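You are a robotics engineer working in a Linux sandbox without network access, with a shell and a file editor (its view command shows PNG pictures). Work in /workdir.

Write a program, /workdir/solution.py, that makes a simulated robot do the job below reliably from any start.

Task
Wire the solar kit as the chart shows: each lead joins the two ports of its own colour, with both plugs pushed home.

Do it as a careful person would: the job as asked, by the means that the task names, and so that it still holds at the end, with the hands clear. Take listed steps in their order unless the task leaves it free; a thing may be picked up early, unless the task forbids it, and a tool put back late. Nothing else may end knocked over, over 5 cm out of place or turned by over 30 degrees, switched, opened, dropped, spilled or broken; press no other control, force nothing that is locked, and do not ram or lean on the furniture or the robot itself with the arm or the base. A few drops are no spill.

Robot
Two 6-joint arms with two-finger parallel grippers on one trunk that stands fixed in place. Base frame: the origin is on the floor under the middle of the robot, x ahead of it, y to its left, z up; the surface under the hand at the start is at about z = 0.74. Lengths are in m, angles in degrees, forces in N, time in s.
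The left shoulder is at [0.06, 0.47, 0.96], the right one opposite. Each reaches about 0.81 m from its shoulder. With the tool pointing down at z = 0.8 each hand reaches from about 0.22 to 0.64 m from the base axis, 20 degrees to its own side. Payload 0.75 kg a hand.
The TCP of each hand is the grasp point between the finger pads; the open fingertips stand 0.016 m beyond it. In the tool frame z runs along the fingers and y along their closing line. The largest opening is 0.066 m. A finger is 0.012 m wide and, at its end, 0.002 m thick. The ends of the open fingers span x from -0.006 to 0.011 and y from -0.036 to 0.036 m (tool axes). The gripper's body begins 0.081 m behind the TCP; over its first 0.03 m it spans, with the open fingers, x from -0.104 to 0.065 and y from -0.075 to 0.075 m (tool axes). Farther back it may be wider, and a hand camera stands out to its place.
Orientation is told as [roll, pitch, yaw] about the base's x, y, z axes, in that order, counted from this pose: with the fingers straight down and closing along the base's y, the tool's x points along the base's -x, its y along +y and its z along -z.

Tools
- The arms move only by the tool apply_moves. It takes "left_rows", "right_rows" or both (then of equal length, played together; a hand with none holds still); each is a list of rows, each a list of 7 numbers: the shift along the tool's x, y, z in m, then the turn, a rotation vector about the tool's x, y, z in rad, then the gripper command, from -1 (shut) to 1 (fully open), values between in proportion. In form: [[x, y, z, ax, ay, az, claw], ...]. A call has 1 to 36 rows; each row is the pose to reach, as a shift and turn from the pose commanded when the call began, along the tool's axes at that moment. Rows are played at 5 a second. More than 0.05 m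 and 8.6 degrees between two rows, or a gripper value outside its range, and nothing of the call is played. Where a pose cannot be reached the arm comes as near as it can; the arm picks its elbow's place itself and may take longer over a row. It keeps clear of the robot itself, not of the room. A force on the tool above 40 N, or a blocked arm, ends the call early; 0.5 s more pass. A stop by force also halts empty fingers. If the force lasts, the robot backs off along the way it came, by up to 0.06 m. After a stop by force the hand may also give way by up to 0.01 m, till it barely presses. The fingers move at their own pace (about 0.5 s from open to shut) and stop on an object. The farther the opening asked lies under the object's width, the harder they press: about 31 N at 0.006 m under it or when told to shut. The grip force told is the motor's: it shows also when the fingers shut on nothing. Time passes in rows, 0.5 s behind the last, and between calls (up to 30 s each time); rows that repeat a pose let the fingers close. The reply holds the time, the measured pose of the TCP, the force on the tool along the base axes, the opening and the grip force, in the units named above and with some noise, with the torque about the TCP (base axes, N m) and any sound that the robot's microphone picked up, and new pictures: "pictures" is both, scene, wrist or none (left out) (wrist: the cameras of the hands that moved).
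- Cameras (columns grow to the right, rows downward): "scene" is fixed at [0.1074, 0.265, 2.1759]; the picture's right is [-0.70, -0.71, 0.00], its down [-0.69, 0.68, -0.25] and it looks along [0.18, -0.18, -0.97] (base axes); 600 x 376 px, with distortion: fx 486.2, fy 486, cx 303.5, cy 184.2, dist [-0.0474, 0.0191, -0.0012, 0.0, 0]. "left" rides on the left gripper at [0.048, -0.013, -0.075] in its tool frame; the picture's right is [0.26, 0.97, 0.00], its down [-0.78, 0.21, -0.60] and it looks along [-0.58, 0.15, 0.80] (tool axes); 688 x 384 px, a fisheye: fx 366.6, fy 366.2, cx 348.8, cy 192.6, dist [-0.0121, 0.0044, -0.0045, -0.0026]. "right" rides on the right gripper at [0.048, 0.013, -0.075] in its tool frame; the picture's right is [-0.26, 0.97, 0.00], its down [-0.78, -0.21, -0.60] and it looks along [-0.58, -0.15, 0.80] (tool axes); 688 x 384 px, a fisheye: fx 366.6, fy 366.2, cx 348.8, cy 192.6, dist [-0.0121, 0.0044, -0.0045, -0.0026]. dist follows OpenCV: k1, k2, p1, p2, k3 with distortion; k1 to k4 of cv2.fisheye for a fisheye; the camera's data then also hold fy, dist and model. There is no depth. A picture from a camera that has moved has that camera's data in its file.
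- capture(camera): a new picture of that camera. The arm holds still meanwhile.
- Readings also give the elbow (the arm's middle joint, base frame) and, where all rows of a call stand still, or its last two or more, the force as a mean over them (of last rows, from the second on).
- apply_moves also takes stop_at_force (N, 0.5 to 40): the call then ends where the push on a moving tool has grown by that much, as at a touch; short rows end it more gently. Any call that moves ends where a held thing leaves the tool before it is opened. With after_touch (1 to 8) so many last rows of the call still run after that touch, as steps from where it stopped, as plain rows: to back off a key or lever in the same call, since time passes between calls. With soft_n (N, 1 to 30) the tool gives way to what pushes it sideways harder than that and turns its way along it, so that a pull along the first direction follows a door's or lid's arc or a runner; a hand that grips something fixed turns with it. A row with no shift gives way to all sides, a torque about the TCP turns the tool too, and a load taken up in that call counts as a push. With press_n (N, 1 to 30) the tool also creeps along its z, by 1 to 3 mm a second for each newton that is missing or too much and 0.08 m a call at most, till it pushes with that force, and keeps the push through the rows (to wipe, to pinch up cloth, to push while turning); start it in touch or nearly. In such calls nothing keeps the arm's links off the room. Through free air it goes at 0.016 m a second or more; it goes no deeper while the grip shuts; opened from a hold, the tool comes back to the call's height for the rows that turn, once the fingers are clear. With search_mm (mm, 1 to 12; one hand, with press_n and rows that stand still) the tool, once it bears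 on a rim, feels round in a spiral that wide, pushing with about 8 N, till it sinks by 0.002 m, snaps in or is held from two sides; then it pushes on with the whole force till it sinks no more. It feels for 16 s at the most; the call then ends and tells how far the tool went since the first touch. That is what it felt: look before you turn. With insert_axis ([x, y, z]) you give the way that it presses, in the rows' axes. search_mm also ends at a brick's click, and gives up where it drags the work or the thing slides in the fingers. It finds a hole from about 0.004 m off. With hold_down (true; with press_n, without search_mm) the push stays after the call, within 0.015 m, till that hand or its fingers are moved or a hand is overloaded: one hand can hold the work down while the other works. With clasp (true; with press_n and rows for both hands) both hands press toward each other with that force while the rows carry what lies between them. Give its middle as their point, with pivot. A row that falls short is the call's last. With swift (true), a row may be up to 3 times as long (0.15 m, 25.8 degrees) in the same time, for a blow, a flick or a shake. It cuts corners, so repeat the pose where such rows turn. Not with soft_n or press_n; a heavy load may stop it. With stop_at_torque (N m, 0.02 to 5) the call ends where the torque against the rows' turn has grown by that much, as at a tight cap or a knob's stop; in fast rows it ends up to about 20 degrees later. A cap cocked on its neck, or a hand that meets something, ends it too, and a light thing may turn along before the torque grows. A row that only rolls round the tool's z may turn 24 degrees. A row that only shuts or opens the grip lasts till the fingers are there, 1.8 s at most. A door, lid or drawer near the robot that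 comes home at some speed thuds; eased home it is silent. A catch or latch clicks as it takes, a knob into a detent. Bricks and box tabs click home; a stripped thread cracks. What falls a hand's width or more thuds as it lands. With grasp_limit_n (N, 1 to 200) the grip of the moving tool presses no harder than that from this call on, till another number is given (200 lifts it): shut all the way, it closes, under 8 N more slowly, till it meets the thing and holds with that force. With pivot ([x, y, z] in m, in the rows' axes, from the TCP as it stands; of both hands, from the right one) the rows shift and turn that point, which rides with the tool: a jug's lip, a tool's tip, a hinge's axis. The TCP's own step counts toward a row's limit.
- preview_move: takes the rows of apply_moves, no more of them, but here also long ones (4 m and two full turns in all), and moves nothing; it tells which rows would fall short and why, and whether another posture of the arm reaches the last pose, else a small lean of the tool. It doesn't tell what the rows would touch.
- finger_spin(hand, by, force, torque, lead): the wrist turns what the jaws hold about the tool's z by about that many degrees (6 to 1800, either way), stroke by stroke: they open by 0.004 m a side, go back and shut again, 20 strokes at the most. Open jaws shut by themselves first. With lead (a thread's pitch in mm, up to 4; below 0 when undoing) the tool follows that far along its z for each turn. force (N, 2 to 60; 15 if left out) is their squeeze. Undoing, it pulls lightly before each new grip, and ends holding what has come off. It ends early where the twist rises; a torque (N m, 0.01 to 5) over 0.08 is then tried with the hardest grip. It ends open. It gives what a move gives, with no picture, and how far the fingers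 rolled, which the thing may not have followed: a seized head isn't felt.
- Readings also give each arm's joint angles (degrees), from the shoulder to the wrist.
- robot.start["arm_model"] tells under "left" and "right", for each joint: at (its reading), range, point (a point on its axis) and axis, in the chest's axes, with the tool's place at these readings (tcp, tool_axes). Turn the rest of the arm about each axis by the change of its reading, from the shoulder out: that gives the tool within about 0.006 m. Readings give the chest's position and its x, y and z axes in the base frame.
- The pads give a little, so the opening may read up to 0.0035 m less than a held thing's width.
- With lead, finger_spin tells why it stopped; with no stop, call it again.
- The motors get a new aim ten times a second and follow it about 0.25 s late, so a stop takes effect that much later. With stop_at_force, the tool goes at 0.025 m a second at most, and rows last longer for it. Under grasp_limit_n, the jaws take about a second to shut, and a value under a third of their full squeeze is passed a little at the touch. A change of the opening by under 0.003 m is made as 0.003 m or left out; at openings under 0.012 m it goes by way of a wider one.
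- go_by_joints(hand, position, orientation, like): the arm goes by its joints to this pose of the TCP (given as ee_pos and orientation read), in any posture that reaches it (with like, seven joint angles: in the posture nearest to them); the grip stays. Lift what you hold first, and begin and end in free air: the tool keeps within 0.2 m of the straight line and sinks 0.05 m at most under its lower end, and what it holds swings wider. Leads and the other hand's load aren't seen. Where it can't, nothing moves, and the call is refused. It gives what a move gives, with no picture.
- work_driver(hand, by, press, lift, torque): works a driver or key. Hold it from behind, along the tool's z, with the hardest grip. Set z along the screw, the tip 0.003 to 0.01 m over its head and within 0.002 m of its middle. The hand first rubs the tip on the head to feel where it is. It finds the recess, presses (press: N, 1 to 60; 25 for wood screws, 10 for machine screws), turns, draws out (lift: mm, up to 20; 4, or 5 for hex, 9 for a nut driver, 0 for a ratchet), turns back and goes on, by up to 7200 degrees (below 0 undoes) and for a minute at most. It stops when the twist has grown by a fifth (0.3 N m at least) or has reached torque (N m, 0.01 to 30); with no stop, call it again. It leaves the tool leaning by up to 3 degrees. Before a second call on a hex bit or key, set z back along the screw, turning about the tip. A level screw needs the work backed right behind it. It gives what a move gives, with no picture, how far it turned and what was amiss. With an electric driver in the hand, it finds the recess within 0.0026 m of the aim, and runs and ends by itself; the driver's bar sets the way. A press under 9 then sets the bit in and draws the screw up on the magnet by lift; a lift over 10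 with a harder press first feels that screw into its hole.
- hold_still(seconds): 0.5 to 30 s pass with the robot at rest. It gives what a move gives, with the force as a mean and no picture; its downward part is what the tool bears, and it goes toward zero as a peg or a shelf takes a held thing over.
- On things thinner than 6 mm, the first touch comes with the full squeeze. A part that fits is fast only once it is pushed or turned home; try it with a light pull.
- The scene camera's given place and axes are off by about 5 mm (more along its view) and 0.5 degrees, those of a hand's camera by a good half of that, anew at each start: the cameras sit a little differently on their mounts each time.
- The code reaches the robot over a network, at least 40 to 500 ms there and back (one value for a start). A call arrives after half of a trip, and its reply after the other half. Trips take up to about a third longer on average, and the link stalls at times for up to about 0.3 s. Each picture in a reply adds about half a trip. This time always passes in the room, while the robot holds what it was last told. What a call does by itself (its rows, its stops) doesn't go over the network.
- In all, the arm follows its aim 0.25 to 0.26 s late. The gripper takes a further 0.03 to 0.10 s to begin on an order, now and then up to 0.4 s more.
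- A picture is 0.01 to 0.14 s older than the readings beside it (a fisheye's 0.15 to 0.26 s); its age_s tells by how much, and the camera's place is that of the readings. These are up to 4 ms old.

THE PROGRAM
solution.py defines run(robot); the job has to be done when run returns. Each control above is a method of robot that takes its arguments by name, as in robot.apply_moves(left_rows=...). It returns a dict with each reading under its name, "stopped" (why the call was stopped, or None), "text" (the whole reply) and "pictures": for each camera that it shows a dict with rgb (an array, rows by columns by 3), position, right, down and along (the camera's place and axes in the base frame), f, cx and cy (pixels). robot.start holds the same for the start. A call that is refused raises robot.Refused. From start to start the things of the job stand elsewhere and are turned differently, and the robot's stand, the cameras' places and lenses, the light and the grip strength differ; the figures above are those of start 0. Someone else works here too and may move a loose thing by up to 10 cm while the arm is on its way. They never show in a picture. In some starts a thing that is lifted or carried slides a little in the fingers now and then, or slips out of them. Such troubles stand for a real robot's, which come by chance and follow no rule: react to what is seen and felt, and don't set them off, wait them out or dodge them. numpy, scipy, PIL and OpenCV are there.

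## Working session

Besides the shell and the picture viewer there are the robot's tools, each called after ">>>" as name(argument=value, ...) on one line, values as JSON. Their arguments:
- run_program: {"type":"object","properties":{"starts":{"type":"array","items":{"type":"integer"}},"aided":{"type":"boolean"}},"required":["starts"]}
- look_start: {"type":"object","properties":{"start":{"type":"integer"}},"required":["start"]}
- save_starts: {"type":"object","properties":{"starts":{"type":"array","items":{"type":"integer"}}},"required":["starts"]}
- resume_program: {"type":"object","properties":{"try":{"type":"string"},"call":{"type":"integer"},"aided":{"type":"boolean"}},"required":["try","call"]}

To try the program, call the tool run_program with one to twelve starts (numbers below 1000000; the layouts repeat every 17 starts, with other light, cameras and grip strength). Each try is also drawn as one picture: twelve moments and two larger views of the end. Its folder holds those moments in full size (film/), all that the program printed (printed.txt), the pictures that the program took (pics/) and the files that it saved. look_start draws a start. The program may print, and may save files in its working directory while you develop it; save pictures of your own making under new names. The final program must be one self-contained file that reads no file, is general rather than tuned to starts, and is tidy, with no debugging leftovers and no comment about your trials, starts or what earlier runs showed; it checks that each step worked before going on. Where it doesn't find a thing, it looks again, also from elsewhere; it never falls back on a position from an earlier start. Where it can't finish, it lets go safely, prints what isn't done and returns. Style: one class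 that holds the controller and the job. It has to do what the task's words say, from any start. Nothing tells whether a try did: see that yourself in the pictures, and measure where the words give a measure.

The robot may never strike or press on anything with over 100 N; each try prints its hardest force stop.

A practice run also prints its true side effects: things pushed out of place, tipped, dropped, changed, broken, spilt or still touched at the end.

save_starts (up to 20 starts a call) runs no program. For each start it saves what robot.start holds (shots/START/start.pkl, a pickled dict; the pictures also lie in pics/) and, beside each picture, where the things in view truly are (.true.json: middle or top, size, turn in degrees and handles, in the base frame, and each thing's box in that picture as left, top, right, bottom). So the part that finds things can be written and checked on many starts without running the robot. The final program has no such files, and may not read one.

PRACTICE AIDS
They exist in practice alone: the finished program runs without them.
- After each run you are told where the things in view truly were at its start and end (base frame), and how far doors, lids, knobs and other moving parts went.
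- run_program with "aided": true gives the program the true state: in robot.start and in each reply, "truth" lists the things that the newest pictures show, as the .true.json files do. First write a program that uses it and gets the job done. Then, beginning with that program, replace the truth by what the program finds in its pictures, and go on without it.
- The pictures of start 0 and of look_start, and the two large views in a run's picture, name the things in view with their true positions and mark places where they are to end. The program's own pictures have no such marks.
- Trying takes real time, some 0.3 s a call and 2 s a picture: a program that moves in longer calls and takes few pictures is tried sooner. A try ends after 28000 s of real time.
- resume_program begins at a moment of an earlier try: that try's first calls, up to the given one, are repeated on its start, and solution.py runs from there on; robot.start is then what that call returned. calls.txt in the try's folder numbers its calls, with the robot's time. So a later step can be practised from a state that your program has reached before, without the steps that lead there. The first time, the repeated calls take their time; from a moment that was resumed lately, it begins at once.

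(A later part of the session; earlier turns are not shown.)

View /workdir/dev/close_a.png

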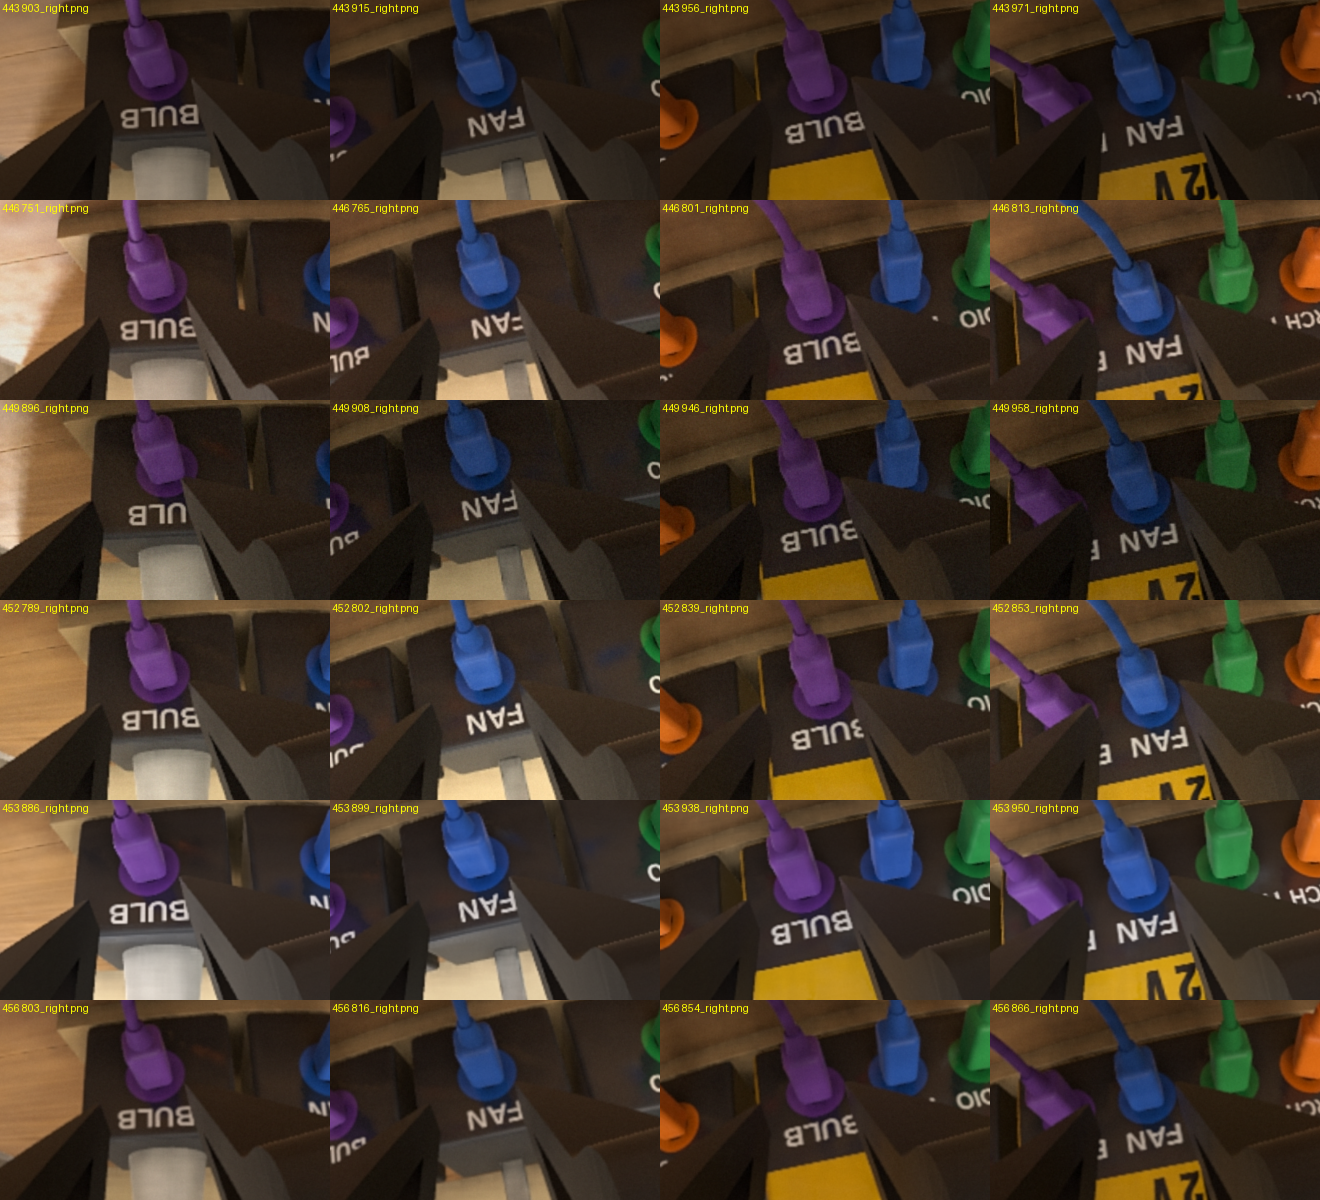

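View /workdir/dev/close_b.png

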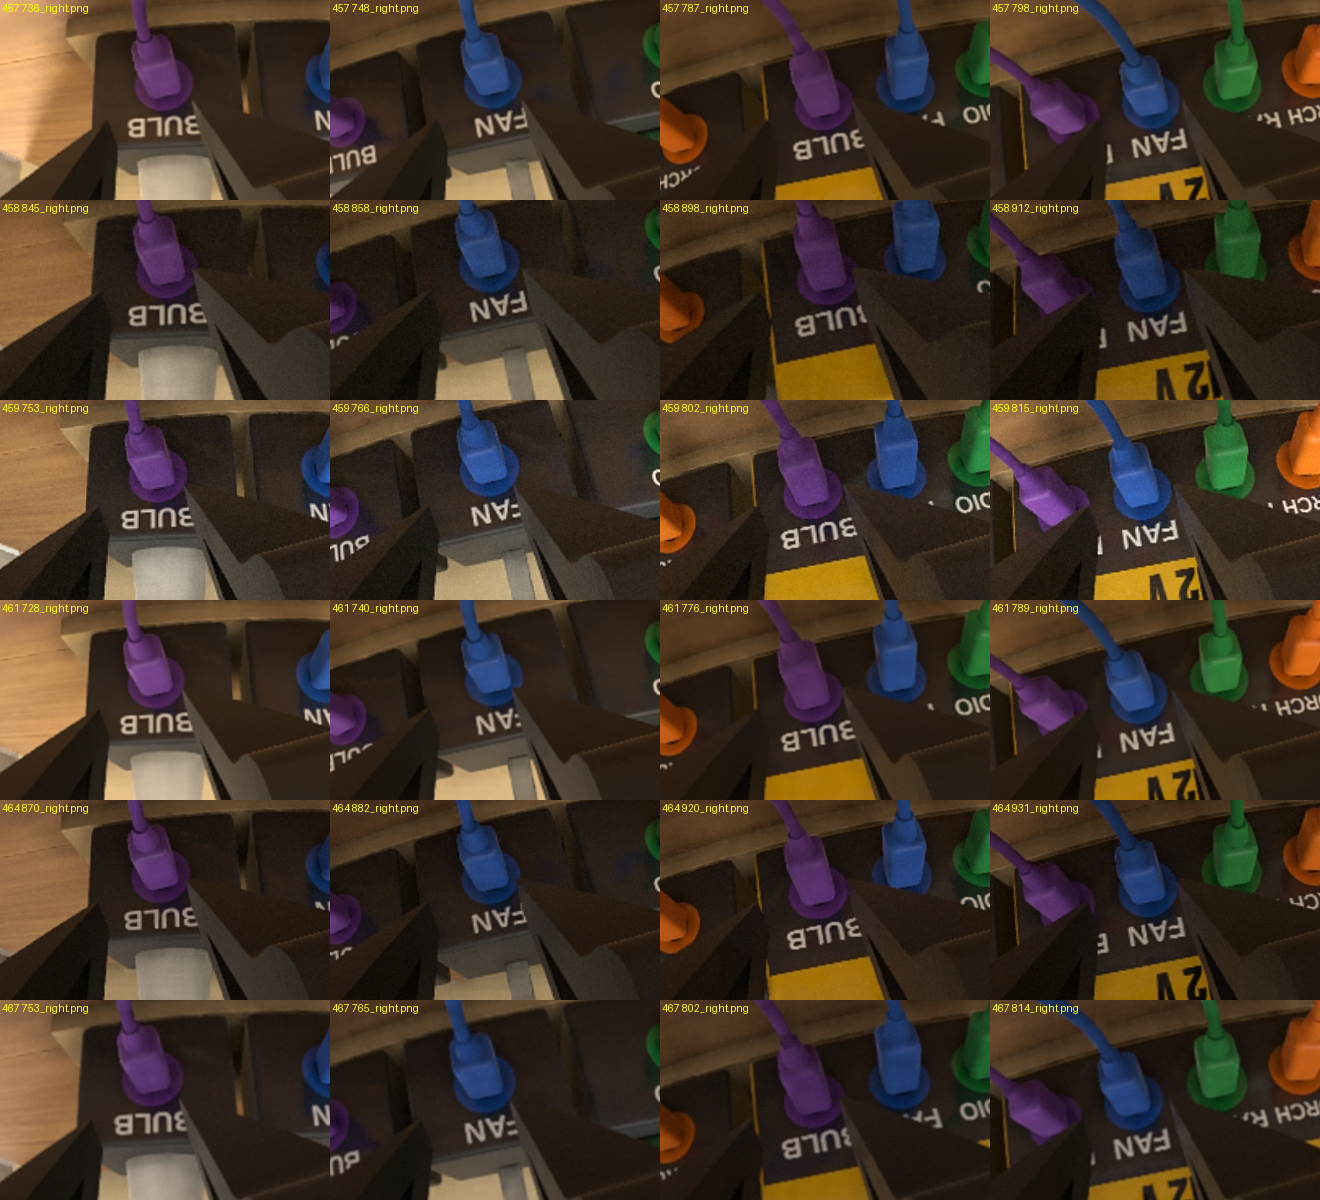

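View /workdir/dev/ends_a.png

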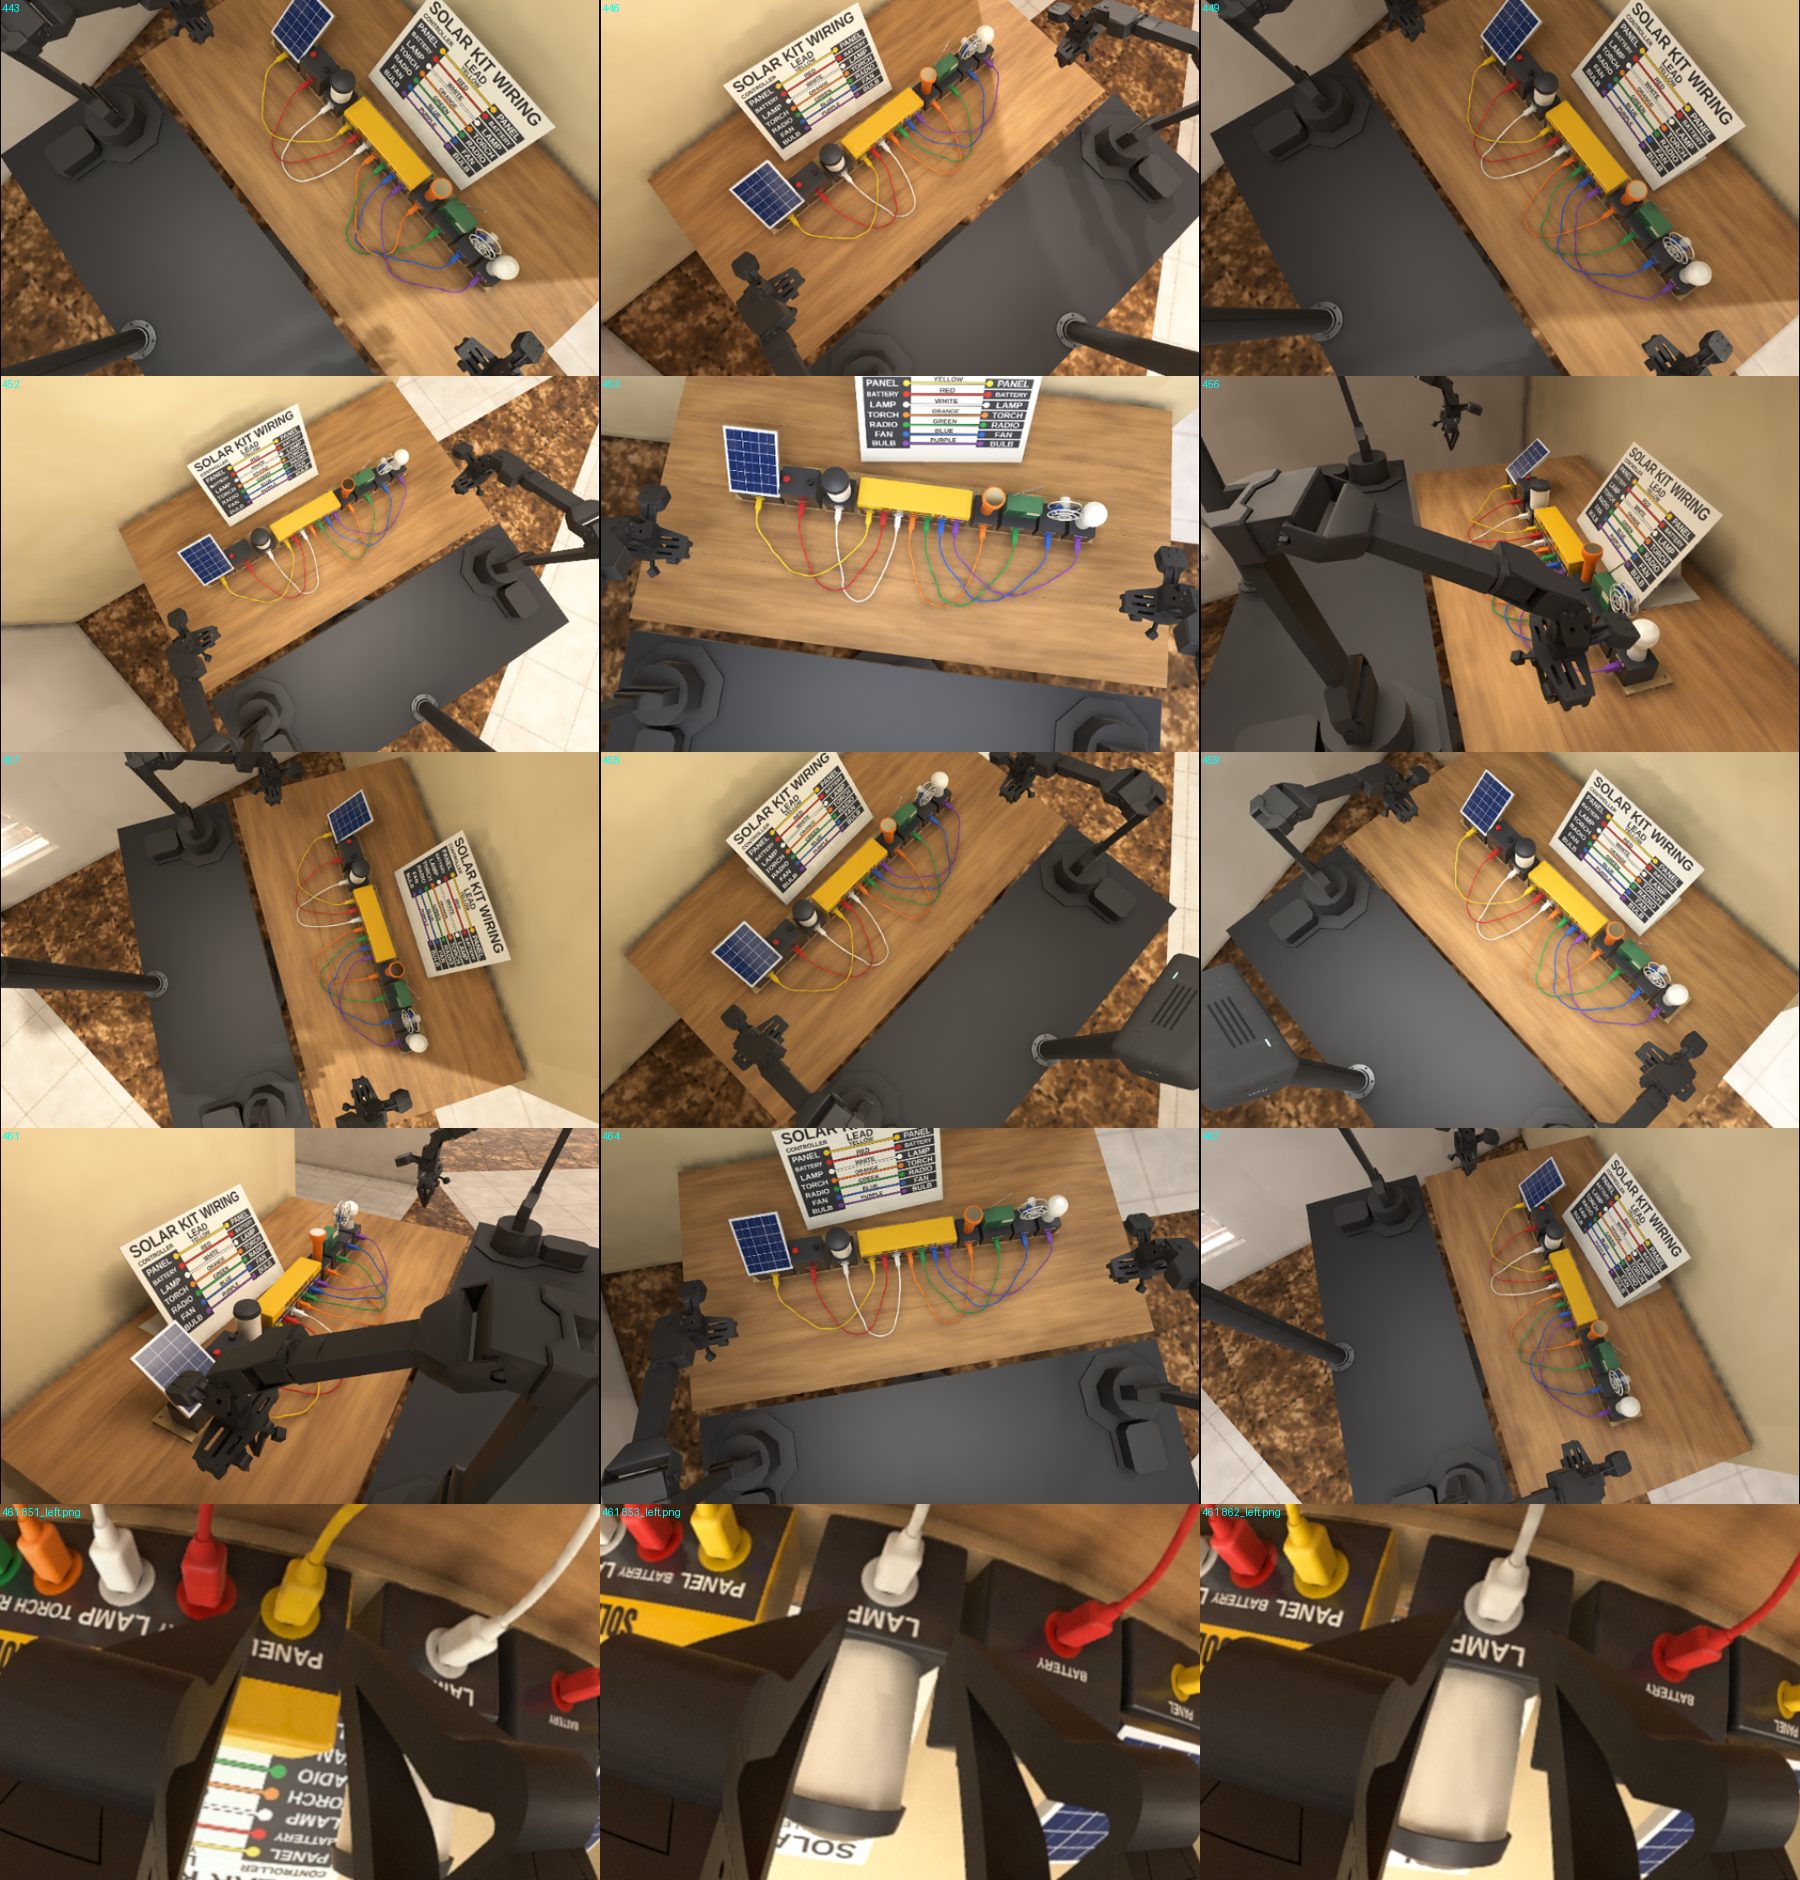

